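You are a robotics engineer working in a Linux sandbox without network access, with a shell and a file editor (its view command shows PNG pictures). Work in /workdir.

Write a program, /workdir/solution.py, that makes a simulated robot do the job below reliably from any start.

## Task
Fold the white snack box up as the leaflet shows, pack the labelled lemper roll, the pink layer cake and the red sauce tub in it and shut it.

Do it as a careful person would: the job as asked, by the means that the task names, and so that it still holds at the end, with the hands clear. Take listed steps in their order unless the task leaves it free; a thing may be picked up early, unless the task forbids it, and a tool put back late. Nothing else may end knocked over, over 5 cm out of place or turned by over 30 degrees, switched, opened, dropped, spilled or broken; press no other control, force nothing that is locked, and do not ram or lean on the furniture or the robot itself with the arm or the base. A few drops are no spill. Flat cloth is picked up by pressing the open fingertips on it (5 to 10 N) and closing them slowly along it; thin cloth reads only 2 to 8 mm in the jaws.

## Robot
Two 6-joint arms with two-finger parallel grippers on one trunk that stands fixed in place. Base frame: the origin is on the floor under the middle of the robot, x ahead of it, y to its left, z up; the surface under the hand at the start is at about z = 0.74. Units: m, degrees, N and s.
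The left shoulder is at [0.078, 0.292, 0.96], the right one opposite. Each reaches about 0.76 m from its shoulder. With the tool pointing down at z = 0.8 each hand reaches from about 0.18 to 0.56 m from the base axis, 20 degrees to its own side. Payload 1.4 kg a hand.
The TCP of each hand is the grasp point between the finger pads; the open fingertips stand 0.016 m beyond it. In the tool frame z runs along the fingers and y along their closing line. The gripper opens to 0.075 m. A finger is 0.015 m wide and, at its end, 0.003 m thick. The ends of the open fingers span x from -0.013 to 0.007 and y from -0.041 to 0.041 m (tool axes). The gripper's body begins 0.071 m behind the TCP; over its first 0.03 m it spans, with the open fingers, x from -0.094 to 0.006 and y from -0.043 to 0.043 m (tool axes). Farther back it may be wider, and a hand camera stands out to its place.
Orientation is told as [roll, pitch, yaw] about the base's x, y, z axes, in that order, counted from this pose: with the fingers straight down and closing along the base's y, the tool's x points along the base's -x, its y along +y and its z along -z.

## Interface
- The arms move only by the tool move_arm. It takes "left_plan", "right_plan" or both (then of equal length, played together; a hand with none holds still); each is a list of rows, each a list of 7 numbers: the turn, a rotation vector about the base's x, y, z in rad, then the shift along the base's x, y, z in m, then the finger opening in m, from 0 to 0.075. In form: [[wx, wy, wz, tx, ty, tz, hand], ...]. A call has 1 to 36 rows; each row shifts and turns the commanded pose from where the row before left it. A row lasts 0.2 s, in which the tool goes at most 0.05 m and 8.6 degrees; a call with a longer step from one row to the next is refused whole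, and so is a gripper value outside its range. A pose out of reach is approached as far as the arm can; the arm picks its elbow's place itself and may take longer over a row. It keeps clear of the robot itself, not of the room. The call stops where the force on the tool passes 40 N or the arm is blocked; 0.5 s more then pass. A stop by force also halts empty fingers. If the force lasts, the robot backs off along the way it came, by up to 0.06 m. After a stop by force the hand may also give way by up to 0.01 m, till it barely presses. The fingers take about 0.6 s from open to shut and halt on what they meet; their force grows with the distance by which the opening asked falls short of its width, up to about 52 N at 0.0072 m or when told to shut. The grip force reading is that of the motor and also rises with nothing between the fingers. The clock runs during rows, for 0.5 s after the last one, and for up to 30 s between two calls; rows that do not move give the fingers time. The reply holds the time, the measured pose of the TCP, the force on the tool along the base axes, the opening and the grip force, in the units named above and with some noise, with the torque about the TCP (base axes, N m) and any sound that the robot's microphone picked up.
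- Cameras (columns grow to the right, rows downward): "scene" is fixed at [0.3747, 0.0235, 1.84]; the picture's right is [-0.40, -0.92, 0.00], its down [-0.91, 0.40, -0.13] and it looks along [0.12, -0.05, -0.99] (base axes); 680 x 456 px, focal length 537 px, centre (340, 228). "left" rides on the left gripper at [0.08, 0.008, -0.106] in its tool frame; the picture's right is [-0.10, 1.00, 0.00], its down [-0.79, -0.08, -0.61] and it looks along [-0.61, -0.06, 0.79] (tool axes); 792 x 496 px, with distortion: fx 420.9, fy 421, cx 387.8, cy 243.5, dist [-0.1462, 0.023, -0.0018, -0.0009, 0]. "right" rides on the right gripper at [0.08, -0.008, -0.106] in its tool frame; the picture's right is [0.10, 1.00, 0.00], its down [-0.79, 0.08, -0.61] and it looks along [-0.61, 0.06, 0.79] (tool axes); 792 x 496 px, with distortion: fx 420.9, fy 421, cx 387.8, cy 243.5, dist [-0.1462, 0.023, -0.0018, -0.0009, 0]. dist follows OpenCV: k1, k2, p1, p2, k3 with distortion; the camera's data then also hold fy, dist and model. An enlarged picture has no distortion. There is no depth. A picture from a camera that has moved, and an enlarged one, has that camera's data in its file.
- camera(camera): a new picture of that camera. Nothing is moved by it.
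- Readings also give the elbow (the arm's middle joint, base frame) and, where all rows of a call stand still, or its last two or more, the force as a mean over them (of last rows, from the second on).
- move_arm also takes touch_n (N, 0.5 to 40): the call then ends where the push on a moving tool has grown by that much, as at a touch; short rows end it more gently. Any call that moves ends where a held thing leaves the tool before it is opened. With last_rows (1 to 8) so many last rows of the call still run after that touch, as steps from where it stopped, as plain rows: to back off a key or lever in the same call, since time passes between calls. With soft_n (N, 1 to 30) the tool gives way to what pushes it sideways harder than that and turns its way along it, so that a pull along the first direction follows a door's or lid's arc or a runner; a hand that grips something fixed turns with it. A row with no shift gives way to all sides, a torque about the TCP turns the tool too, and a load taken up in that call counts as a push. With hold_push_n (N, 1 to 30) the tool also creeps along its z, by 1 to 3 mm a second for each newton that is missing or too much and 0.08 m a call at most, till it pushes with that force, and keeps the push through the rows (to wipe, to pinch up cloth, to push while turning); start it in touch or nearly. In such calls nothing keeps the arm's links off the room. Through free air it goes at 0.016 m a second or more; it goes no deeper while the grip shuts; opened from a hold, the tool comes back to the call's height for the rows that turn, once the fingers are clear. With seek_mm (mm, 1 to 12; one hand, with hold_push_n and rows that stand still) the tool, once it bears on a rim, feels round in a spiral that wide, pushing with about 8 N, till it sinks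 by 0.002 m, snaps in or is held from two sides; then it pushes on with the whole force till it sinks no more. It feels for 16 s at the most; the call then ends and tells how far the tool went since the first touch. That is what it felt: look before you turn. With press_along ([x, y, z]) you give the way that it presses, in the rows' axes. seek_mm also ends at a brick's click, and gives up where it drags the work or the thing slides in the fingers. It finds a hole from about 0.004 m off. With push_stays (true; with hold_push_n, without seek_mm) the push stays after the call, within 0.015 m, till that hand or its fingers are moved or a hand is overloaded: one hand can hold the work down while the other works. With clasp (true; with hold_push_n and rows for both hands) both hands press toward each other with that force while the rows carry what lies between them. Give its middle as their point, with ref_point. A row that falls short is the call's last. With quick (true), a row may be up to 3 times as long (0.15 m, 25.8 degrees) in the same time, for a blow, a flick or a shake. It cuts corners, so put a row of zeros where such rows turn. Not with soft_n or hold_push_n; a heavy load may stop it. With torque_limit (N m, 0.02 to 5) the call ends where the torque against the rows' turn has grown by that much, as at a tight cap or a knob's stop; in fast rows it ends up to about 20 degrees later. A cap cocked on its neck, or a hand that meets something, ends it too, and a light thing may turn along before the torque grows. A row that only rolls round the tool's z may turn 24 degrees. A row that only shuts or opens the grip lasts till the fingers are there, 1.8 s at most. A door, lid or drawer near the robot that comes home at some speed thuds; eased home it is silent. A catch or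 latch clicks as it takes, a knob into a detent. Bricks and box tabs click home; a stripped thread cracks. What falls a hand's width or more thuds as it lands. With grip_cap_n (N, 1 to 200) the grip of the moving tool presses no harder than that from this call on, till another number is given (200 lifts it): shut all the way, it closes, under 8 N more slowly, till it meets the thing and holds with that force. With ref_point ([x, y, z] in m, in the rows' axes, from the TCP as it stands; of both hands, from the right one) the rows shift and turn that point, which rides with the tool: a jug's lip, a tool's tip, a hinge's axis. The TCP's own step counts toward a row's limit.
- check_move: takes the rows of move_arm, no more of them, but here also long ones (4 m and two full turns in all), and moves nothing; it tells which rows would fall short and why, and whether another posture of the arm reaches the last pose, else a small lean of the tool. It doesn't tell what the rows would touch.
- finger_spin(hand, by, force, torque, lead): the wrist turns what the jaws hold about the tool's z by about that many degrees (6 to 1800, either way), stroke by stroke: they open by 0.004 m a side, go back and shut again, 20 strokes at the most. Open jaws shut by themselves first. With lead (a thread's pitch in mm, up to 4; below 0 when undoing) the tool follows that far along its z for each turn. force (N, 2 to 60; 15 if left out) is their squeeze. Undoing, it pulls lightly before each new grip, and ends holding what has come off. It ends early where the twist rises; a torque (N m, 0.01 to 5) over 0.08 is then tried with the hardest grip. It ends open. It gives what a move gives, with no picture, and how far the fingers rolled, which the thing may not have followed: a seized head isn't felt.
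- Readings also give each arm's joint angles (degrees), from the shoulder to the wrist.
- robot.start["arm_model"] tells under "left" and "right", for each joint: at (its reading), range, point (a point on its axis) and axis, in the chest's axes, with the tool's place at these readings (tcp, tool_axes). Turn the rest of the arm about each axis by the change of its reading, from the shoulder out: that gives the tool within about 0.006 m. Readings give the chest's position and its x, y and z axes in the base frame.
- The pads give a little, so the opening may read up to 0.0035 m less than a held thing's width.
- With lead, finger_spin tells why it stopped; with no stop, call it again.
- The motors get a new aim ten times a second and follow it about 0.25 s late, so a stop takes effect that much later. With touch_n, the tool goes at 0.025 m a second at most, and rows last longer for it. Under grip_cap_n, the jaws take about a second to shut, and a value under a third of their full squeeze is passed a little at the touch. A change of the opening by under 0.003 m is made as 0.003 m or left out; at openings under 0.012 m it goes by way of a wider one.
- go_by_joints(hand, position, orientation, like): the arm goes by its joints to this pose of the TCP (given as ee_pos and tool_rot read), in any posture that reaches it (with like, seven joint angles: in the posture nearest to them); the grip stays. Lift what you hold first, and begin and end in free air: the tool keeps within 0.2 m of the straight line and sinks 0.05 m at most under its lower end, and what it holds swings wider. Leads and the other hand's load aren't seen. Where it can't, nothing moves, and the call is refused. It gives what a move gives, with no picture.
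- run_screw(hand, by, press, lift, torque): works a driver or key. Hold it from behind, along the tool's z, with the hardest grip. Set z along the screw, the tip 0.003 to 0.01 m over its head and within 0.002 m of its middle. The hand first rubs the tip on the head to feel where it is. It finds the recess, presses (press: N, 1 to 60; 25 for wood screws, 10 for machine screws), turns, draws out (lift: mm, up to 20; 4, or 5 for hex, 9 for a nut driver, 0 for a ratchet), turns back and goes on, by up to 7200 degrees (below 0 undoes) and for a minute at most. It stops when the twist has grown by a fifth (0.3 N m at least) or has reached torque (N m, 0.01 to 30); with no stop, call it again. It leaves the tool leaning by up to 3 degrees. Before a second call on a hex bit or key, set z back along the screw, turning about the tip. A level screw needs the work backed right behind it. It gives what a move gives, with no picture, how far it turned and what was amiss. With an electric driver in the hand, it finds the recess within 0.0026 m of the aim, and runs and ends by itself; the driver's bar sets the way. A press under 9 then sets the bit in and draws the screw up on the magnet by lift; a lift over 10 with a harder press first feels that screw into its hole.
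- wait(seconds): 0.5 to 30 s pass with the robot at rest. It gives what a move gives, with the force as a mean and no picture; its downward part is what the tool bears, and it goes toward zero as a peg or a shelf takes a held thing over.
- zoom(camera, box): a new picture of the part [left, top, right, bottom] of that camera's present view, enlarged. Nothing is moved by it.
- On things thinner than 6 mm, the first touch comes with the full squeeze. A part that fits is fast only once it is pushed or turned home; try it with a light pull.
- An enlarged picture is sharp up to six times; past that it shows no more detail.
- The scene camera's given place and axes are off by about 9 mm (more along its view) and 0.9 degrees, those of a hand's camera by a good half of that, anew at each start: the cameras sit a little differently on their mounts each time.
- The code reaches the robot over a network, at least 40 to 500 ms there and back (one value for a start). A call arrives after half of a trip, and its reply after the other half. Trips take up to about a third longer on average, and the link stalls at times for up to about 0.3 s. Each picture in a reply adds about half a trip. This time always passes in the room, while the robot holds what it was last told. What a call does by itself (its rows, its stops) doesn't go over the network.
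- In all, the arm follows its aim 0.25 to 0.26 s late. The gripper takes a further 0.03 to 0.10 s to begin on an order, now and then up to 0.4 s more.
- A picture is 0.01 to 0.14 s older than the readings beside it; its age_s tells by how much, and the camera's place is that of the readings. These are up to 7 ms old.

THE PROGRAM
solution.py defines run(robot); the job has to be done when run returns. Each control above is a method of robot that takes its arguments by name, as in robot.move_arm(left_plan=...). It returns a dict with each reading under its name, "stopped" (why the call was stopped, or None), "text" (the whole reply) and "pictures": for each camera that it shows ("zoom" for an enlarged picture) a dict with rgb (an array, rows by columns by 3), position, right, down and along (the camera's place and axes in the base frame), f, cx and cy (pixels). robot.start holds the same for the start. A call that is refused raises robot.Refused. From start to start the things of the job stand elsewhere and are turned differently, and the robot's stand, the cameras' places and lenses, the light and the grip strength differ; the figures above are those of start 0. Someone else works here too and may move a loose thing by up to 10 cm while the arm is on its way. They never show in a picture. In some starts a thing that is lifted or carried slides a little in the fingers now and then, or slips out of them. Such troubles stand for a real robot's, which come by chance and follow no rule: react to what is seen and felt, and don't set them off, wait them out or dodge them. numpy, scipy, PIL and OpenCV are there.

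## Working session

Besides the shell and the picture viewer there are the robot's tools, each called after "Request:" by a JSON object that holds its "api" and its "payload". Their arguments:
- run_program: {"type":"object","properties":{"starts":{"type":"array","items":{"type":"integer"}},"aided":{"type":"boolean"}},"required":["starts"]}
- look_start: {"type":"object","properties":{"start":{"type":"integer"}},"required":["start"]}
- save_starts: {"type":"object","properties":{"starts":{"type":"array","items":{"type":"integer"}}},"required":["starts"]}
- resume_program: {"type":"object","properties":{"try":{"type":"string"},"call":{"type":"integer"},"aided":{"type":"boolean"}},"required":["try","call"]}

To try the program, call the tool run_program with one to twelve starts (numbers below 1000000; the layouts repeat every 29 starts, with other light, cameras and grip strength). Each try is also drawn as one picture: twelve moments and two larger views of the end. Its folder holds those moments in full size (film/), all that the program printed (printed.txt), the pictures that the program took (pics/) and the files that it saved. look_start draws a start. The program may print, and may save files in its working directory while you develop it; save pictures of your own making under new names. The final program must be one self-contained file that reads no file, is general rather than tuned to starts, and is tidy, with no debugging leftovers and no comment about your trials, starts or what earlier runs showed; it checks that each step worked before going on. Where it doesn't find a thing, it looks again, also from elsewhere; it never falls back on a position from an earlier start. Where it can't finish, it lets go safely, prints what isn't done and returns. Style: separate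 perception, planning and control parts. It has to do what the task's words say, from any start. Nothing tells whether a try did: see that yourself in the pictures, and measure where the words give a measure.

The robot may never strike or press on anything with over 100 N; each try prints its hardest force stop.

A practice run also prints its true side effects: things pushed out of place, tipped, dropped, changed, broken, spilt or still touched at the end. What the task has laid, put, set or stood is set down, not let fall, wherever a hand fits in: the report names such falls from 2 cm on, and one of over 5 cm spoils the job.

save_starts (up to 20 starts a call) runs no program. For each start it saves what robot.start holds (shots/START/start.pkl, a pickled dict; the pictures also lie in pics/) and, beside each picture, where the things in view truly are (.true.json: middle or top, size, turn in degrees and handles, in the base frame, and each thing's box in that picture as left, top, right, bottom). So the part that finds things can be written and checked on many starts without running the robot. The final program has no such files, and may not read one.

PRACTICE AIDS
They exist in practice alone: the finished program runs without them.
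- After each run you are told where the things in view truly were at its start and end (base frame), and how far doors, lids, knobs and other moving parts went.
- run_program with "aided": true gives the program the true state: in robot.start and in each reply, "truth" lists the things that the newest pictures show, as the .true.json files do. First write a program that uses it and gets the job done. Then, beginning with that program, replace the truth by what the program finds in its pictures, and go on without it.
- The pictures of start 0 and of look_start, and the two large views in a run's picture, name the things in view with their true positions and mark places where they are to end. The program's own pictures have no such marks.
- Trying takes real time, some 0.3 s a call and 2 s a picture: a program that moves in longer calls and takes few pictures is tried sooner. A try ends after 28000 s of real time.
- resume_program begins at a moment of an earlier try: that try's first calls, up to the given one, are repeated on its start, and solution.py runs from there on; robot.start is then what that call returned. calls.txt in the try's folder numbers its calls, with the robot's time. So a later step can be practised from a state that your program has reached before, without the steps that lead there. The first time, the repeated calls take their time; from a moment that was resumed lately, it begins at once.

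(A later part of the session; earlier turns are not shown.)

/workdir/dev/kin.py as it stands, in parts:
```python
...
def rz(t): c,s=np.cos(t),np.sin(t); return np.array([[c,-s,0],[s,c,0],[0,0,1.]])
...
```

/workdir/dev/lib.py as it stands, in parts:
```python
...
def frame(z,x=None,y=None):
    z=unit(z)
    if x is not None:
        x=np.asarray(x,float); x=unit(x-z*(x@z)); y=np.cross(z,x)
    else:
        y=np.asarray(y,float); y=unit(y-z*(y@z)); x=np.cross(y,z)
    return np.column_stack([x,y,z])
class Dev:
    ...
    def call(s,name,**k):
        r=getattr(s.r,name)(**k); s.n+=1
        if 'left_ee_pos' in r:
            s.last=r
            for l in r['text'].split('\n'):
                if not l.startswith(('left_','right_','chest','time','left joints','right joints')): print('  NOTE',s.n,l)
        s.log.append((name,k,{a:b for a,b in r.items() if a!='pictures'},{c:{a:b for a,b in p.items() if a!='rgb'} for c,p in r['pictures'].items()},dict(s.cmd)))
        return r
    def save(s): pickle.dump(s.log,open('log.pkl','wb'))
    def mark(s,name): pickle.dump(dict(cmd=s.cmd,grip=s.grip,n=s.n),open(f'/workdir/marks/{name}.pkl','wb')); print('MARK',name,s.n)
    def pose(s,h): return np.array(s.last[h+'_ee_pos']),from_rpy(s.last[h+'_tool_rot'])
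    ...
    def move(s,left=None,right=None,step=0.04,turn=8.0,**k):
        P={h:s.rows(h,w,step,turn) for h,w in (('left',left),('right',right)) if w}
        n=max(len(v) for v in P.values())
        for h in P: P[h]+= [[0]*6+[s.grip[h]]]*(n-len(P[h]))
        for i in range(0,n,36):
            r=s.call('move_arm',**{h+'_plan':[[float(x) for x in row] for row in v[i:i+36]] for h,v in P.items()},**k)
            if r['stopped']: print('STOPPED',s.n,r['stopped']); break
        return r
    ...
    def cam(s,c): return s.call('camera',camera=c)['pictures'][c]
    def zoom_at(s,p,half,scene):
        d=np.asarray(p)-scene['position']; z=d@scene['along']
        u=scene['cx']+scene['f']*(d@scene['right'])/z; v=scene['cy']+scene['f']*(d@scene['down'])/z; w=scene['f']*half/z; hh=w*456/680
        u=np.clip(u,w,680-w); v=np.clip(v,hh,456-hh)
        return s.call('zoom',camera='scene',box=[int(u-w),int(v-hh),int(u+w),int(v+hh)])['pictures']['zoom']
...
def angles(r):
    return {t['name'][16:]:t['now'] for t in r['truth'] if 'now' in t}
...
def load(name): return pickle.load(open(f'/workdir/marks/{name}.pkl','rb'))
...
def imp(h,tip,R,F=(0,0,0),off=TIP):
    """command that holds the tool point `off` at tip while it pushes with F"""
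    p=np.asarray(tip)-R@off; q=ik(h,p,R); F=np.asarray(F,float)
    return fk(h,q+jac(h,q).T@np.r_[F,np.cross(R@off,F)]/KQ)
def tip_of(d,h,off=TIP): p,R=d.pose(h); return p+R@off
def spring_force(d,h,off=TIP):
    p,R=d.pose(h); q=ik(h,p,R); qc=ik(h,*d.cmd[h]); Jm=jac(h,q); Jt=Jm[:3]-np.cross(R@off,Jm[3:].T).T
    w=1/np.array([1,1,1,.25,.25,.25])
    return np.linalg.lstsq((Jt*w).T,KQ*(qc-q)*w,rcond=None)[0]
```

Request:
{"api": "resume_program", "payload": {"try": "runs/015_start20", "call": 52, "aided": true}}

```text
start 20: the program ran to its end; ended at 80 s after 26 calls; force stops 0; side effects: sb box is still touched; picture: runs/016_start20/film.png
truly, at the start (base frame, m): white snack box middle [0.429, -0.056, 0.741], turned -113.0 degrees; labelled lemper roll middle [0.552, 0.339, 0.757], turned 153.0 degrees; white snack box inside top [0.433, -0.057, 0.743], turned -113.0 degrees; pink layer cake middle [0.463, 0.274, 0.751], turned 41.0 degrees; red sauce tub middle [0.489, -0.52, 0.753], turned -9.0 degrees; white snack box left front ear middle [0.392, 0.093, 0.741], turned to -0.0 degrees (shut 90.0, open 0.0); white snack box right front ear middle [0.296, -0.132, 0.741], turned to -0.0 degrees (shut 90.0, open 0.0); white snack box left wall top middle [0.494, 0.098, 0.741], turned to 0.0 degrees (shut 90.0, open 0.0); white snack box left inner wall middle [0.508, 0.13, 0.741], turned to 0.0 degrees (shut 90.0, open 0.0); white snack box left outer wall middle [0.48, 0.065, 0.741], turned to 0.0 degrees (shut 90.0, open 0.0); white snack box right outer wall middle [0.378, -0.176, 0.741], turned to 0.0 degrees (shut 90.0, open 0.0); white snack box right wall top middle [0.363, -0.209, 0.741], turned to 0.0 degrees (shut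 90.0, open 0.0); white snack box front wall middle [0.343, -0.019, 0.741], turned to 0.0 degrees (shut 90.0, open 0.0); white snack box right inner wall middle [0.35, -0.242, 0.741], turned to 0.0 degrees (shut 90.0, open 0.0); white snack box right back ear middle [0.466, -0.205, 0.741], turned to 0.0 degrees (shut 90.0, open 0.0); white snack box left back ear middle [0.562, 0.021, 0.741], turned to 0.0 degrees (shut 90.0, open 0.0)
truly, at the end (base frame, m): white snack box middle [0.429, -0.055, 0.741], turned -113.0 degrees; labelled lemper roll middle [0.552, 0.339, 0.757], turned 153.0 degrees; white snack box inside top [0.433, -0.057, 0.743], turned -113.0 degrees; pink layer cake middle [0.463, 0.274, 0.751], turned 41.0 degrees; red sauce tub middle [0.489, -0.52, 0.753], turned -9.0 degrees; white snack box right inner wall middle [0.35, -0.241, 0.742], turned to -0.0 degrees (shut 90.0, open 0.0); white snack box front wall middle [0.343, -0.019, 0.742], turned to 0.0 degrees (shut 90.0, open 0.0); white snack box left outer wall middle [0.48, 0.065, 0.741], turned to 0.0 degrees (shut 90.0, open 0.0); white snack box back wall middle [0.516, -0.092, 0.741], turned to 0.0 degrees (shut 90.0, open 0.0); white snack box right wall top middle [0.364, -0.209, 0.742], turned to -0.2 degrees (shut 90.0, open 0.0); white snack box left front ear middle [0.392, 0.094, 0.742], turned to 0.0 degrees (shut 90.0, open 0.0); white snack box left back ear middle [0.562, 0.021, 0.741], turned to 0.0 degrees (shut 90.0, open 0.0); white snack box left wall top middle [0.495, 0.098, 0.741], turned to -0.0 degrees (shut 90.0, open 0.0); white snack box right outer wall middle [0.378, -0.176, 0.742], turned to 0.3 degrees (shut 90.0, open 0.0); white snack box left inner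 wall middle [0.508, 0.131, 0.741], turned to 0.0 degrees (shut 90.0, open 0.0); white snack box right front ear middle [0.296, -0.132, 0.742], turned to -0.0 degrees (shut 90.0, open 0.0)
truly, parts that move: white snack box left front ear turns from 90 (shut) to 0 (open) degrees: -0 at the start, -0 to -0 on the way, 0 at the end; white snack box right front ear turns from 90 (shut) to 0 (open) degrees: -0 at the start, -0 to -0 on the way, -0 at the end; white snack box left wall top turns from 90 (shut) to 0 (open) degrees: 0 at the start, 0 to 0 on the way, -0 at the end; white snack box left inner wall turns from 90 (shut) to 0 (open) degrees: 0 at the start, 0 to 0 on the way, 0 at the end; white snack box left outer wall turns from 90 (shut) to 0 (open) degrees: 0 at the start, 0 to 0 on the way, 0 at the end; white snack box right outer wall turns from 90 (shut) to 0 (open) degrees: 0 at the start, 0 to 6.3 on the way, 0.3 at the end; white snack box right wall top turns from 90 (shut) to 0 (open) degrees: 0 at the start, -0.2 to 8.1 on the way, -0.2 at the end; white snack box front wall turns from 90 (shut) to 0 (open) degrees: 0 at the start, 0 to 0 on the way, 0 at the end
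53 [224.3   0.6  34.3] [-4.7  0.  -0.2] [6.3, 8.1, 7.7]
54 [202.9   3.3  50.8] [-0.  -0.   0.5] [0.3, -0.2, -0.0]
55 [199.6   0.   58.4] [0.3 0.  0.8] [0.3, -0.2, -0.0]
57 [187.4  -0.2  60.8] [-0.6 -0.  -0.5] [0.3, -0.2, -0.0]
58 [170.5   1.   59.1] [-1.3 -0.  -0.9] [0.3, -0.2, -0.0]
59 [150.2   0.7  61.2] [-1.7 -0.2 -1.6] [0.3, -0.2, -0.0]
61 [131.5  -1.3  56.5] [-1.9  0.  -1.4] [0.3, -0.2, -0.0]
62 [111.5  -1.8  53. ] [-1.5  0.1 -1.2] [0.3, -0.2, -0.0]
63 [98.3 -1.2 50.6] [-0.4  0.1 -0.4] [0.3, -0.2, -0.0]
65 [85.9 -1.6 48.5] [-0.8  0.1 -0.6] [0.3, -0.2, -0.0]
66 [86.  -1.4 48.7] [-1.   0.1 -0.8] [0.3, -0.2, -0.0]
MARK e 66
67 [99.7  0.3 47.9] [ 1.3 -0.1  1.3] [0.3, -0.2, -0.0]
68 [113.6   0.6  48.7] [ 1.9 -0.1  1.5] [0.3, -0.2, -0.0]
69 [128.8   0.7  49.3] [ 1.4 -0.2  1.2] [0.3, -0.2, -0.0]
70 [148.7   0.8  48.6] [ 2.  -0.2  1.6] [0.3, -0.2, -0.0]
71 [198.   -1.8  48.2] [ 2.8 -0.1  2.4] [0.3, -0.2, -0.0]
72 [258.9  -1.3  51.1] [ 0.4 -0.1  0.2] [0.3, -0.2, -0.0]
73 [258.8  -1.2  51.2] [ 0.4 -0.1  0.2] [0.3, -0.2, -0.0]
74 [258.8  -1.1  51.2] [ 0.4 -0.1  0.2] [0.3, -0.2, -0.0]
75 [258.8  -1.   51.2] [ 0.4 -0.1  0.2] [0.3, -0.2, -0.0]
MARK f 78
```

```bash
cd /workdir && cat > solution.py <<'E'
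import sys; sys.path.insert(0,'/workdir/dev')
from lib import *
import json
np.set_printoptions(precision=4,suppress=True,linewidth=200)
def run(robot):
    d=Dev(robot,load('d')); up=np.array([0,0,1.]); h='right'
    sc={k:np.array(v) for k,v in json.load(open('/workdir/shots/20/pics/000_scene.json')).items()}
    c=np.array([0.429,-0.056,0.74]); B=rz(np.radians(-113))
    W=lambda x,y,z: c+B@[x,y,z]
    n=-B[:,0]
    def ang(): A=angles(d.last); return [A.get('right '+k) for k in ('outer wall','wall top','inner wall')]
    def show(r): print(d.n,((tip_of(d,h,off)-c)@B*1e3).round(1),(spring_force(d,h,off)@B).round(1),ang())
    def ori(L):
        lam=np.radians(L); zz=B@np.array([-np.sin(lam),0,-np.cos(lam)]); return frame(zz,x=x0)
    x0=B[:,1]*np.sign(B[:,1]@d.cmd[h][1][:,0])
    sg=(-1 if ori(15)[2,1]>0 else 1); off=np.array([0,0.0375*sg,0.016])
    th=np.radians(12.4)
    for i in range(16):
        if i: th=np.radians(sum(ang()))
        a=n*np.cos(th)-up*np.sin(th); m=n*np.sin(th)+up*np.cos(th)
        t=tip_of(d,h,off)
        show(d.move(right=[imp(h,t+m*0.004,ori(15-0.5*np.degrees(th)),a*4.5+m*1.0,off)],step=0.005))
        if sum(ang())<3 or sum(ang())>85: break
    d.zoom_at(W(0.1,0,0.05),0.25,sc)
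    for i in range(2): show(d.call('wait',seconds=2))
    d.mark('e')
    t=tip_of(d,h,off); R=d.pose(h)[1]
    show(d.move(right=[imp(h,t,R,off=off),imp(h,t-a*0.03,R,off=off),imp(h,t-n*0.08+0.03*up,R,off=off)],step=0.01))
    for i in range(3): show(d.call('wait',seconds=3))
    d.zoom_at(W(0.1,0,0.05),0.25,sc)
    d.cam('right'); d.cam('scene')
    d.mark('f')
    d.save()
E
```

```text
(no output)
```

Request:
{"api": "resume_program", "payload": {"try": "runs/015_start20", "call": 52, "aided": true}}

```text
start 20: the program ran to its end; ended at 70 s after 17 calls; force stops 0; side effects: sb box is still touched; picture: runs/017_start20/film.png
truly, at the start (base frame, m): white snack box middle [0.429, -0.056, 0.741], turned -113.0 degrees; labelled lemper roll middle [0.552, 0.339, 0.757], turned 153.0 degrees; white snack box inside top [0.433, -0.057, 0.743], turned -113.0 degrees; pink layer cake middle [0.463, 0.274, 0.751], turned 41.0 degrees; red sauce tub middle [0.489, -0.52, 0.753], turned -9.0 degrees; white snack box left front ear middle [0.392, 0.093, 0.741], turned to -0.0 degrees (shut 90.0, open 0.0); white snack box right front ear middle [0.296, -0.132, 0.741], turned to -0.0 degrees (shut 90.0, open 0.0); white snack box left wall top middle [0.494, 0.098, 0.741], turned to 0.0 degrees (shut 90.0, open 0.0); white snack box left inner wall middle [0.508, 0.13, 0.741], turned to 0.0 degrees (shut 90.0, open 0.0); white snack box left outer wall middle [0.48, 0.065, 0.741], turned to 0.0 degrees (shut 90.0, open 0.0); white snack box right outer wall middle [0.378, -0.176, 0.741], turned to 0.0 degrees (shut 90.0, open 0.0); white snack box right wall top middle [0.363, -0.209, 0.741], turned to 0.0 degrees (shut 90.0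, open 0.0); white snack box front wall middle [0.343, -0.019, 0.741], turned to 0.0 degrees (shut 90.0, open 0.0); white snack box right inner wall middle [0.35, -0.242, 0.741], turned to 0.0 degrees (shut 90.0, open 0.0); white snack box right back ear middle [0.466, -0.205, 0.741], turned to 0.0 degrees (shut 90.0, open 0.0); white snack box left back ear middle [0.562, 0.021, 0.741], turned to 0.0 degrees (shut 90.0, open 0.0)
truly, at the end (base frame, m): white snack box middle [0.429, -0.055, 0.741], turned -113.0 degrees; white snack box inside top [0.433, -0.057, 0.743], turned -113.0 degrees; pink layer cake middle [0.463, 0.274, 0.751], turned 41.0 degrees; red sauce tub middle [0.489, -0.52, 0.753], turned -9.0 degrees; white snack box front wall middle [0.343, -0.019, 0.742], turned to 0.0 degrees (shut 90.0, open 0.0); white snack box left outer wall middle [0.48, 0.065, 0.742], turned to 0.0 degrees (shut 90.0, open 0.0); white snack box right inner wall middle [0.35, -0.241, 0.743], turned to -0.0 degrees (shut 90.0, open 0.0); white snack box back wall middle [0.516, -0.092, 0.741], turned to 0.0 degrees (shut 90.0, open 0.0); white snack box right wall top middle [0.364, -0.209, 0.742], turned to -0.2 degrees (shut 90.0, open 0.0); white snack box left front ear middle [0.392, 0.094, 0.742], turned to 0.0 degrees (shut 90.0, open 0.0); white snack box left back ear middle [0.562, 0.021, 0.742], turned to 0.0 degrees (shut 90.0, open 0.0); white snack box left wall top middle [0.495, 0.098, 0.742], turned to -0.0 degrees (shut 90.0, open 0.0); white snack box right outer wall middle [0.378, -0.176, 0.742], turned to 0.7 degrees (shut 90.0, open 0.0); white snack box left inner wall middle [0.508, 0.131, 0.742], turned to -0.0 degrees (shut 90.0, open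 0.0); white snack box right back ear middle [0.466, -0.204, 0.741], turned to 0.0 degrees (shut 90.0, open 0.0); white snack box right front ear middle [0.296, -0.132, 0.742], turned to -0.0 degrees (shut 90.0, open 0.0)
truly, parts that move: white snack box left front ear turns from 90 (shut) to 0 (open) degrees: -0 at the start, -0 to -0 on the way, 0 at the end; white snack box right front ear turns from 90 (shut) to 0 (open) degrees: -0 at the start, -0 to -0 on the way, -0 at the end; white snack box left wall top turns from 90 (shut) to 0 (open) degrees: 0 at the start, 0 to 0 on the way, -0 at the end; white snack box left inner wall turns from 90 (shut) to 0 (open) degrees: 0 at the start, 0 to 0 on the way, -0 at the end; white snack box left outer wall turns from 90 (shut) to 0 (open) degrees: 0 at the start, 0 to 0 on the way, 0 at the end; white snack box right outer wall turns from 90 (shut) to 0 (open) degrees: 0 at the start, 0 to 8.5 on the way, 0.7 at the end; white snack box right wall top turns from 90 (shut) to 0 (open) degrees: 0 at the start, -0.2 to 13.1 on the way, -0.2 at the end; white snack box front wall turns from 90 (shut) to 0 (open) degrees: 0 at the start, 0 to 0 on the way, 0 at the end
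53 [226.1   0.2  27. ] [-4.4  0.  -1.4] [4.7, 6.9, 6.5]
54 [224.8   0.2  31.5] [-4.5 -0.1 -0.7] [5.3, 8.4, 8.0]
55 [223.4   0.2  36.5] [-4.5 -0.  -1.6] [6.5, 9.5, 9.1]
56 [221.8   0.   40.3] [-4.4 -0.1 -0.9] [7.3, 10.5, 10.0]
57 [219.7   0.1  44.7] [-4.3 -0.1 -1.7] [7.9, 12.0, 11.5]
58 [218.1   0.3  47.8] [-4.4 -0.1 -1.2] [8.5, 13.1, 12.5]
59 [201.9   4.2  51. ] [-2.2 -0.1 -1.8] [0.7, -0.2, -0.0]
61 [194.6   7.1  49.7] [-0.9 -0.2 -0.9] [0.7, -0.2, -0.0]
62 [194.4   7.2  49.7] [-0.9 -0.2 -0.9] [0.7, -0.2, -0.0]
MARK e 62
63 [273.3   8.8  79.6] [ 0.  -0.2  0. ] [0.7, -0.2, -0.0]
64 [274.    8.3  79.5] [-0.  -0.2  0.1] [0.7, -0.2, -0.0]
65 [274.1   8.3  79.5] [-0.1 -0.2  0.2] [0.7, -0.2, -0.0]
66 [274.1   8.3  79.5] [-0.1 -0.2  0.2] [0.7, -0.2, -0.0]
MARK f 69
```

```bash
cd /workdir && cat > solution.py <<'E'
import sys; sys.path.insert(0,'/workdir/dev')
from lib import *
import json
np.set_printoptions(precision=4,suppress=True,linewidth=200)
def run(robot):
    d=Dev(robot,load('f')); up=np.array([0,0,1.]); h='right'
    sc={k:np.array(v) for k,v in json.load(open('/workdir/shots/20/pics/000_scene.json')).items()}
    c=np.array([0.429,-0.056,0.74]); B=rz(np.radians(-113))
    W=lambda x,y,z: c+B@[x,y,z]
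    n=-B[:,0]
    def ang(): A=angles(d.last); return [A.get('right '+k) for k in ('outer wall','wall top','inner wall')]
    def show(r): print(d.n,((tip_of(d,h,off)-c)@B*1e3).round(1),(spring_force(d,h,off)@B).round(1),ang())
    def ori(L):
        lam=np.radians(L); zz=B@np.array([-np.sin(lam),0,-np.cos(lam)]); return frame(zz,x=x0)
    x0=B[:,1]*np.sign(B[:,1]@d.cmd[h][1][:,0])
    sg=(-1 if ori(15)[2,1]>0 else 1); off=np.array([0,0.0375*sg,0.016])
    # friction on the card
    R=ori(10); t0=W(0.15,0,0.003)
    d.move(right=[imp(h,t0+0.03*up,R,off=off)]); show(d.move(right=[imp(h,t0,R,-5*up,off)],step=0.005))
    for i in range(1,7): show(d.move(right=[imp(h,t0,R,-5*up-n*i*0.9,off)],step=0.005))
    t=tip_of(d,h,off); d.move(right=[imp(h,t,R,off=off),imp(h,t+0.03*up,R,off=off)],step=0.01)
    R=ori(25); t0=W(0.237,0,0.001)
    d.move(right=[imp(h,t0+0.03*up,R,off=off)]); show(d.move(right=[imp(h,t0,R,-2*up,off)],step=0.005))
    t0=tip_of(d,h,off)
    for i in range(1,10):
        show(d.move(right=[imp(h,t0+n*0.0015*i,R,n*0.6*i-2*up,off)],step=0.005))
    d.cam('right')
    d.mark('g')
    d.save()
E
```

```text
(no output)
```

Request:
{"api": "resume_program", "payload": {"try": "runs/017_start20", "call": 69, "aided": true}}

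```text
start 20: the program ran to its end; ended at 92 s after 21 calls; force stops 0; side effects: sb box is still touched; sb box right inner is still touched; picture: runs/018_start20/film.png
truly, at the start (base frame, m): white snack box middle [0.429, -0.056, 0.741], turned -113.0 degrees; labelled lemper roll middle [0.552, 0.339, 0.757], turned 153.0 degrees; white snack box inside top [0.433, -0.057, 0.743], turned -113.0 degrees; pink layer cake middle [0.463, 0.274, 0.751], turned 41.0 degrees; red sauce tub middle [0.489, -0.52, 0.753], turned -9.0 degrees; white snack box left front ear middle [0.392, 0.093, 0.741], turned to -0.0 degrees (shut 90.0, open 0.0); white snack box right front ear middle [0.296, -0.132, 0.741], turned to -0.0 degrees (shut 90.0, open 0.0); white snack box left wall top middle [0.494, 0.098, 0.741], turned to 0.0 degrees (shut 90.0, open 0.0); white snack box left inner wall middle [0.508, 0.13, 0.741], turned to 0.0 degrees (shut 90.0, open 0.0); white snack box left outer wall middle [0.48, 0.065, 0.741], turned to 0.0 degrees (shut 90.0, open 0.0); white snack box right outer wall middle [0.378, -0.176, 0.741], turned to 0.0 degrees (shut 90.0, open 0.0); white snack box right wall top middle [0.363, -0.209, 0.741], turned to 0.0 degrees (shut 90.0, open 0.0); white snack box front wall middle [0.343, -0.019, 0.741], turned to 0.0 degrees (shut 90.0, open 0.0); white snack box right inner wall middle [0.35, -0.242, 0.741], turned to 0.0 degrees (shut 90.0, open 0.0); white snack box right back ear middle [0.466, -0.205, 0.741], turned to 0.0 degrees (shut 90.0, open 0.0); white snack box left back ear middle [0.562, 0.021, 0.741], turned to 0.0 degrees (shut 90.0, open 0.0)
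truly, at the end (base frame, m): white snack box middle [0.429, -0.055, 0.741], turned -113.0 degrees; white snack box inside top [0.433, -0.057, 0.743], turned -113.0 degrees; pink layer cake middle [0.463, 0.274, 0.751], turned 41.0 degrees; red sauce tub middle [0.489, -0.52, 0.753], turned -9.0 degrees; white snack box right inner wall middle [0.35, -0.241, 0.742], turned to 0.0 degrees (shut 90.0, open 0.0); white snack box right wall top middle [0.364, -0.209, 0.741], turned to -0.0 degrees (shut 90.0, open 0.0); white snack box right outer wall middle [0.378, -0.176, 0.741], turned to -0.0 degrees (shut 90.0, open 0.0); white snack box front wall middle [0.343, -0.019, 0.742], turned to 0.0 degrees (shut 90.0, open 0.0); white snack box left outer wall middle [0.481, 0.065, 0.741], turned to 0.0 degrees (shut 90.0, open 0.0); white snack box back wall middle [0.516, -0.092, 0.741], turned to 0.0 degrees (shut 90.0, open 0.0); white snack box right front ear middle [0.296, -0.132, 0.742], turned to -0.0 degrees (shut 90.0, open 0.0); white snack box right back ear middle [0.466, -0.204, 0.741], turned to 0.0 degrees (shut 90.0, open 0.0); white snack box left front ear middle [0.392, 0.094, 0.742], turned to 0.0 degrees (shut 90.0, open 0.0); white snack box left back ear middle [0.562, 0.021, 0.741], turned to 0.0 degrees (shut 90.0, open 0.0); white snack box left wall top middle [0.495, 0.098, 0.742], turned to -0.0 degrees (shut 90.0, open 0.0); white snack box left inner wall middle [0.508, 0.131, 0.742], turned to -0.0 degrees (shut 90.0, open 0.0)
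truly, parts that move: white snack box left front ear turns from 90 (shut) to 0 (open) degrees: -0 at the start, -0 to -0 on the way, 0 at the end; white snack box right front ear turns from 90 (shut) to 0 (open) degrees: -0 at the start, -0 to -0 on the way, -0 at the end; white snack box left wall top turns from 90 (shut) to 0 (open) degrees: 0 at the start, 0 to 0 on the way, -0 at the end; white snack box left inner wall turns from 90 (shut) to 0 (open) degrees: 0 at the start, 0 to 0 on the way, -0 at the end; white snack box left outer wall turns from 90 (shut) to 0 (open) degrees: 0 at the start, 0 to 0 on the way, 0 at the end; white snack box right outer wall turns from 90 (shut) to 0 (open) degrees: 0 at the start, 0 to 8.5 on the way, -0 at the end; white snack box right wall top turns from 90 (shut) to 0 (open) degrees: 0 at the start, -0.2 to 13.1 on the way, -0 at the end; white snack box front wall turns from 90 (shut) to 0 (open) degrees: 0 at the start, 0 to 0 on the way, 0 at the end
71 [153.4  -0.2   2.9] [-0.6 -0.2 -5.2] [-0.0, -0.0, 0.1]
72 [154.   -0.1   2.8] [ 0.2 -0.3 -5.1] [-0.0, 0.0, 0.1]
73 [155.    0.8   2.7] [ 1.  -0.4 -5.2] [-0.0, 0.0, 0.1]
74 [155.7   0.9   2.8] [ 1.7 -0.5 -5.3] [-0.0, 0.0, 0.1]
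75 [156.3   0.6   2.8] [ 2.6 -0.5 -5.3] [-0.0, 0.0, 0.1]
76 [158.4   0.    2.9] [ 3.1 -0.5 -5.6] [-0.0, 0.0, 0.1]
77 [160.5  -0.5   2.9] [ 3.7 -0.5 -5.8] [-0.0, 0.0, 0.1]
80 [239.4  -1.4   2. ] [-1.   0.1 -3.6] [-0.0, 0.0, 0.1]
81 [238.5  -2.    1.9] [-0.9  0.1 -2.1] [-0.0, 0.0, 0.1]
82 [237.7  -1.6   2.1] [-1.7  0.  -2.5] [-0.0, 0.0, 0.1]
83 [235.3  -1.8   2. ] [-2.1  0.  -2.1] [-0.0, 0.0, 0.1]
84 [230.7  -0.5   2.7] [-1.9 -0.1 -1.8] [0.0, 0.0, 0.1]
85 [230.3  -1.    2.3] [-2.5 -0.1 -1.7] [0.0, 0.0, 0.1]
86 [229.8  -1.5   2.1] [-3.3 -0.1 -1.7] [-0.0, -0.0, 0.1]
87 [229.3  -1.5   2.3] [-4.3 -0.1 -2.2] [-0.0, -0.0, 0.1]
88 [229.3  -1.4   2.4] [-5.2 -0.1 -2.6] [-0.0, -0.0, 0.0]
89 [229.1  -1.4   2.4] [-6.3 -0.2 -3. ] [0.0, -0.0, 0.0]
MARK g 90
```

```bash
cd /workdir; ls; ls runs | tail -30
```

```text
dev
marks
pics
runs
shots
solution.py
start0
tools
view
003_start26
004_start4
005_start4
006_start23
007_start23
008_start23
009_start23
010_start23
011_start23
012_start23
013_start20
014_start20
015_start20
016_start20
017_start20
018_start20
```

```bash
cd /workdir; cat dev/kin.py; cat dev/lib.py; cat solution.py
```

```text
import numpy as np
from scipy.spatial.transform import Rotation as Rot
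R_DOWN=np.diag([-1.,1.,-1.])
def rv(v): return Rot.from_rotvec(v).as_matrix()
def logr(R): return Rot.from_matrix(R).as_rotvec()
def from_rpy(rpy): return Rot.from_euler('xyz',rpy,degrees=True).as_matrix()@R_DOWN
def to_rpy(R): return Rot.from_matrix(R@R_DOWN.T).as_euler('xyz',degrees=True)
def axis_rot(a,t):
    K=np.array([[0,-a[2],a[1]],[a[2],0,-a[0]],[-a[1],a[0],0]])
    return np.eye(3)+np.sin(t)*K+(1-np.cos(t))*K@K
J=[0,1,3,4,5,6]
class Chain:
    def __init__(s,m,chest=(0,0,0.96)):
        s.at=np.radians(np.array(m['at'])[J]); s.rng=np.radians(np.array(m['range'])[J])
        s.pt=np.array(m['point'])[J]+chest; ax=np.array(m['axis'])[J]; s.ax=ax/np.linalg.norm(ax,axis=1)[:,None]
        s.tcp=np.array(m['tcp'])+chest
        u,_,vt=np.linalg.svd(np.array(m['tool_axes']).T); s.R=u@vt
    def fk(s,q,full=False):
        R=np.eye(3); t=np.zeros(3); P=[];A=[]
        for i in range(6):
            P.append(R@s.pt[i]+t); A.append(R@s.ax[i])
            Ri=axis_rot(s.ax[i],q[i]-s.at[i]); t=t+R@(s.pt[i]-Ri@s.pt[i]); R=R@Ri
        p=R@s.tcp+t
        return (p,R@s.R,np.array(P),np.array(A)) if full else (p,R@s.R)
    def jac(s,q):
        p,R,P,A=s.fk(q,True)
        return np.vstack([np.cross(A,p-P).T,A.T])

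# canonical arm: yaw, shoulder, elbow, wrist pitch, wrist yaw, roll
SIDE={'left':1.0,'right':-1.0}
L1,L2,L2A,L3,L4,OFF=0.264,0.25224,np.radians(13.76),0.074,0.166,0.0443
LIM=np.radians([[-148,173],[-88,118],[2,175],[-88,88],[2,178],[-118,118]])
def rz(t): c,s=np.cos(t),np.sin(t); return np.array([[c,-s,0],[s,c,0],[0,0,1.]])
def ry(t): c,s=np.cos(t),np.sin(t); return np.array([[c,0,s],[0,1.,0],[-s,0,c]])
def rx(t): c,s=np.cos(t),np.sin(t); return np.array([[1.,0,0],[0,c,-s],[0,s,c]])
def fk(h,q,full=False):
    s=SIDE[h]; p0=np.array([0.06,0.3*s,0.96]); R1=rz(-s*q[0]); p1=p0+R1@[0.02,0,0]
    p2=p1+R1@ry(q[1])@[0,0,L1]; p3=p2+R1@ry(q[1]+q[2]-L2A)@[0,0,L2]
    R4=R1@ry(q[1]+q[2]+q[3]); p4=p3+R4@[0,0,L3]
    R5=R4@rx(-s*(q[4]-np.pi/2)); R=R5@rz(-s*q[5]); p=p4+R@[OFF,0,L4]
    if not full: return p,R
    return p,R,np.array([p0,p1,p2,p3,p4,p4]),np.array([[0,0,-s],R1[:,1],R1[:,1],R1[:,1],-s*R4[:,0],-s*R5[:,2]])
def ik(h,p,R):
    s=SIDE[h]; w=p-R@[OFF,0,L4]-[0.06,0.3*s,0.96]; a=np.arctan2(w[1],w[0]); M=rz(a).T@R
    z=M[:,2]; b=-np.arcsin(np.clip(z[1],-1,1)); psi=np.arctan2(z[0],z[2])
    if psi<-np.pi/2+0.5: psi+=2*np.pi
    N=rx(b).T@ry(psi).T@M; c=np.arctan2(N[1,0],N[0,0])
    r=np.hypot(w[0],w[1])-0.02-L3*np.sin(psi); zz=w[2]-L3*np.cos(psi); D=np.hypot(r,zz)
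    ce=(D*D-L1*L1-L2*L2)/(2*L1*L2)
    if abs(ce)>1: return None
    e=np.arccos(ce); q2=np.arctan2(r,zz)-np.arctan2(L2*np.sin(e),L1+L2*ce); q3=e+L2A
    return np.array([-s*a,q2,q3,psi-q2-q3,np.pi/2-s*b,-s*c])
def margin(h,p,R):
    q=ik(h,p,R)
    if q is None: return -99.
    lo=LIM[:,0].copy(); lo[2]=L2A+np.radians(15)
    return np.degrees(min((q-lo).min(),(LIM[:,1]-q).min()))
def jac(h,q):
    p,R,P,A=fk(h,q,True)
    return np.vstack([np.cross(A,p-P).T,A.T])
import numpy as np, pickle, time
from kin import *
H=('left','right')
def unit(v): v=np.asarray(v,float); return v/np.linalg.norm(v)
def frame(z,x=None,y=None):
    z=unit(z)
    if x is not None:
        x=np.asarray(x,float); x=unit(x-z*(x@z)); y=np.cross(z,x)
    else:
        y=np.asarray(y,float); y=unit(y-z*(y@z)); x=np.cross(y,z)
    return np.column_stack([x,y,z])
class Dev:
    def __init__(s,robot,state=None):
        s.r=robot; s.last=robot.start; s.log=[]
        s.cmd={h:(np.array(robot.start[h+'_ee_pos']),from_rpy(robot.start[h+'_tool_rot'])) for h in H} if state is None else state['cmd']
        s.grip={h:0.075 for h in H} if state is None else state['grip']
        s.n=0 if state is None else state['n']
    def call(s,name,**k):
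        r=getattr(s.r,name)(**k); s.n+=1
        if 'left_ee_pos' in r:
            s.last=r
            for l in r['text'].split('\n'):
                if not l.startswith(('left_','right_','chest','time','left joints','right joints')): print('  NOTE',s.n,l)
        s.log.append((name,k,{a:b for a,b in r.items() if a!='pictures'},{c:{a:b for a,b in p.items() if a!='rgb'} for c,p in r['pictures'].items()},dict(s.cmd)))
        return r
    def save(s): pickle.dump(s.log,open('log.pkl','wb'))
    def mark(s,name): pickle.dump(dict(cmd=s.cmd,grip=s.grip,n=s.n),open(f'/workdir/marks/{name}.pkl','wb')); print('MARK',name,s.n)
    def pose(s,h): return np.array(s.last[h+'_ee_pos']),from_rpy(s.last[h+'_tool_rot'])
    def rows(s,h,way,step=0.04,turn=8.0):
        p,R=s.cmd[h]; g=s.grip[h]; out=[]
        for w in way:
            p1=p if w[0] is None else np.asarray(w[0],float); R1=R if len(w)<2 or w[1] is None else w[1]; g1=g if len(w)<3 or w[2] is None else w[2]
            d=p1-p; o=logr(R1@R.T)
            n=int(max(1,np.ceil(np.linalg.norm(d)/step),np.ceil(np.degrees(np.linalg.norm(o))/turn)))
            for i in range(n): out.append([*(o/n),*(d/n),g+(g1-g)*(i+1)/n])
            p,R,g=p1,R1,g1
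        s.cmd[h]=(p,R); s.grip[h]=g
        return out
    def move(s,left=None,right=None,step=0.04,turn=8.0,**k):
        P={h:s.rows(h,w,step,turn) for h,w in (('left',left),('right',right)) if w}
        n=max(len(v) for v in P.values())
        for h in P: P[h]+= [[0]*6+[s.grip[h]]]*(n-len(P[h]))
        for i in range(0,n,36):
            r=s.call('move_arm',**{h+'_plan':[[float(x) for x in row] for row in v[i:i+36]] for h,v in P.items()},**k)
            if r['stopped']: print('STOPPED',s.n,r['stopped']); break
        return r
    def joints(s,h,p,R,like=None):
        k={} if like is None else dict(like=like)
        s.cmd[h]=(np.array(p,float),R)
        return s.call('go_by_joints',hand=h,position=[float(x) for x in p],orientation=[float(x) for x in to_rpy(R)],**k)
    def cam(s,c): return s.call('camera',camera=c)['pictures'][c]
    def zoom_at(s,p,half,scene):
        d=np.asarray(p)-scene['position']; z=d@scene['along']
        u=scene['cx']+scene['f']*(d@scene['right'])/z; v=scene['cy']+scene['f']*(d@scene['down'])/z; w=scene['f']*half/z; hh=w*456/680
        u=np.clip(u,w,680-w); v=np.clip(v,hh,456-hh)
        return s.call('zoom',camera='scene',box=[int(u-w),int(v-hh),int(u+w),int(v+hh)])['pictures']['zoom']
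    def show(s,h,tag=''):
        p,R=s.pose(h); L=s.last
        print(tag,'#%d'%s.n,h[0],'p',p.round(4),'err',((p-s.cmd[h][0])*1e3).round(1),'F',L[h+'_contact_force'])

def box_of(r):
    for t in r['truth']:
        if t['name']=='white snack box': return np.array(t['centre']),np.radians(t['yaw']),t['tilt']
def angles(r):
    return {t['name'][16:]:t['now'] for t in r['truth'] if 'now' in t}
TIP=np.array([0,0,0.016])
def best(h,p,cands): return max(cands,key=lambda R:margin(h,p-R@TIP,R))

def load(name): return pickle.load(open(f'/workdir/marks/{name}.pkl','rb'))
KQ=np.array([80,80,80,10,10,10.])
def imp(h,tip,R,F=(0,0,0),off=TIP):
    """command that holds the tool point `off` at tip while it pushes with F"""
    p=np.asarray(tip)-R@off; q=ik(h,p,R); F=np.asarray(F,float)
    return fk(h,q+jac(h,q).T@np.r_[F,np.cross(R@off,F)]/KQ)
def tip_of(d,h,off=TIP): p,R=d.pose(h); return p+R@off
def spring_force(d,h,off=TIP):
    p,R=d.pose(h); q=ik(h,p,R); qc=ik(h,*d.cmd[h]); Jm=jac(h,q); Jt=Jm[:3]-np.cross(R@off,Jm[3:].T).T
    w=1/np.array([1,1,1,.25,.25,.25])
    return np.linalg.lstsq((Jt*w).T,KQ*(qc-q)*w,rcond=None)[0]
import sys; sys.path.insert(0,'/workdir/dev')
from lib import *
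import json
np.set_printoptions(precision=4,suppress=True,linewidth=200)
def run(robot):
    d=Dev(robot,load('f')); up=np.array([0,0,1.]); h='right'
    sc={k:np.array(v) for k,v in json.load(open('/workdir/shots/20/pics/000_scene.json')).items()}
    c=np.array([0.429,-0.056,0.74]); B=rz(np.radians(-113))
    W=lambda x,y,z: c+B@[x,y,z]
    n=-B[:,0]
    def ang(): A=angles(d.last); return [A.get('right '+k) for k in ('outer wall','wall top','inner wall')]
    def show(r): print(d.n,((tip_of(d,h,off)-c)@B*1e3).round(1),(spring_force(d,h,off)@B).round(1),ang())
    def ori(L):
        lam=np.radians(L); zz=B@np.array([-np.sin(lam),0,-np.cos(lam)]); return frame(zz,x=x0)
    x0=B[:,1]*np.sign(B[:,1]@d.cmd[h][1][:,0])
    sg=(-1 if ori(15)[2,1]>0 else 1); off=np.array([0,0.0375*sg,0.016])
    # friction on the card
    R=ori(10); t0=W(0.15,0,0.003)
    d.move(right=[imp(h,t0+0.03*up,R,off=off)]); show(d.move(right=[imp(h,t0,R,-5*up,off)],step=0.005))
    for i in range(1,7): show(d.move(right=[imp(h,t0,R,-5*up-n*i*0.9,off)],step=0.005))
    t=tip_of(d,h,off); d.move(right=[imp(h,t,R,off=off),imp(h,t+0.03*up,R,off=off)],step=0.01)
    R=ori(25); t0=W(0.237,0,0.001)
    d.move(right=[imp(h,t0+0.03*up,R,off=off)]); show(d.move(right=[imp(h,t0,R,-2*up,off)],step=0.005))
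    t0=tip_of(d,h,off)
    for i in range(1,10):
        show(d.move(right=[imp(h,t0+n*0.0015*i,R,n*0.6*i-2*up,off)],step=0.005))
    d.cam('right')
    d.mark('g')
    d.save()
```

```bash
cd /workdir; ls view pics tools marks; cat shots/0/pics/000_scene.true.json | head -150
```

```text
marks:
a.pkl
b.pkl
c.pkl
d.pkl
e.pkl
f.pkl
g.pkl

pics:

tools:
montage.py
rect.py

view:
a.png
b.png
rect.png
{"time_s": 0.0, "things": [{"name": "white snack box", "centre": [0.48, 0.057, 0.741], "size": [0.196, 0.123, 0.003], "yaw": 171.0, "tilt": 0, "foot_top_z": [0.74, 0.743], "box": [269, 195, 353, 304]}, {"name": "labelled lemper roll", "centre": [0.337, 0.284, 0.757], "size": [0.038, 0.06, 0.034], "yaw": -145.0, "tilt": 0, "foot_top_z": [0.74, 0.774]}, {"name": "white snack box inside", "top": [0.48, 0.053, 0.743], "size": [0.152, 0.096], "yaw": 171.0}, {"name": "pink layer cake", "centre": [0.568, 0.293, 0.751], "size": [0.032, 0.06, 0.022], "yaw": -108.0, "tilt": 0, "foot_top_z": [0.74, 0.762], "box": [176, 241, 197, 273]}, {"name": "red sauce tub", "centre": [0.408, -0.314, 0.753], "size": [0.047, 0.047, 0.026], "yaw": 42.0, "tilt": 0, "foot_top_z": [0.74, 0.766], "box": [481, 194, 506, 218]}, {"name": "white snack box right lid wing", "centre": [0.342, -0.111, 0.741], "handles": [[0.316, -0.12, 0.741]], "moves": "turns", "axis": [0.15, 0.99, 0.0], "pivot": [0.366, -0.113, 0.741], "now": 0.0, "shut_open": [90.0, 0.0], "box": [398, 283, 407, 291]}, {"name": "white snack box right back ear", "centre": [0.345, -0.016, 0.741], "handles": [[0.324, -0.009, 0.741]], "moves": "turns", "axis": [0.15, 0.99, 0.0], "pivot": [0.372, -0.023, 0.741], "now": 0.0, "shut_open": [90.0, 0.0], "box": [354, 279, 386, 313]}, {"name": "white snack box lid", "centre": [0.452, -0.128, 0.741], "moves":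 "turns", "axis": [-0.99, 0.15, 0.0], "pivot": [0.461, -0.068, 0.741], "now": -0.0, "shut_open": [90.0, 0.0], "box": [360, 177, 431, 238]}, {"name": "white snack box back wall", "centre": [0.466, -0.036, 0.741], "moves": "turns", "axis": [-0.99, 0.15, 0.0], "pivot": [0.471, -0.004, 0.741], "now": -0.0, "shut_open": [90.0, 0.0], "box": [328, 188, 379, 287]}, {"name": "white snack box right outer wall", "centre": [0.351, 0.077, 0.741], "moves": "turns", "axis": [0.15, 0.99, 0.0], "pivot": [0.383, 0.072, 0.741], "now": -0.0, "shut_open": [90.0, 0.0], "box": [294, 288, 362, 337]}, {"name": "white snack box tuck flap", "centre": [0.438, -0.215, 0.741], "handles": [[0.435, -0.236, 0.741]], "moves": "turns", "axis": [-0.99, 0.15, 0.0], "pivot": [0.443, -0.187, 0.741], "now": -0.0, "shut_open": [90.0, 0.0], "box": [416, 174, 464, 241]}, {"name": "white snack box right wall top", "centre": [0.316, 0.082, 0.741], "moves": "turns", "axis": [0.15, 0.99, 0.0], "pivot": [0.319, 0.082, 0.741], "now": 0.0, "shut_open": [90.0, 0.0], "box": [304, 320, 361, 339]}, {"name": "white snack box right inner wall", "centre": [0.281, 0.087, 0.741], "handles": [[0.257, 0.091, 0.741]], "moves": "turns", "axis": [0.15, 0.99, 0.0], "pivot": [0.312, 0.083, 0.741], "now": 0.0, "shut_open": [90.0, 0.0], "box": [305, 323, 368, 370]}, {"name": "white snack box right front ear", "centre": [0.374, 0.167, 0.741], "handles": [[0.351, 0.166, 0.741]], "moves": "turns", "axis": [0.15, 0.99, 0.0], "pivot": [0.401, 0.165, 0.741], "now": -0.0, "shut_open": [90.0, 0.0], "box": [264, 303, 299, 334]}, {"name": "white snack box left lid wing", "centre": [0.562, -0.145, 0.741], "handles": [[0.583, -0.162, 0.741]], "moves": "turns", "axis": [-0.15, -0.99, 0.0], "pivot": [0.538, -0.139, 0.741], "now": 0.0, "shut_open": [90.0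, 0.0], "box": [360, 155, 412, 192]}, {"name": "white snack box left back ear", "centre": [0.587, -0.054, 0.741], "handles": [[0.61, -0.053, 0.741]], "moves": "turns", "axis": [-0.15, -0.99, 0.0], "pivot": [0.56, -0.052, 0.741], "now": 0.0, "shut_open": [90.0, 0.0], "box": [323, 165, 357, 196]}]}
```

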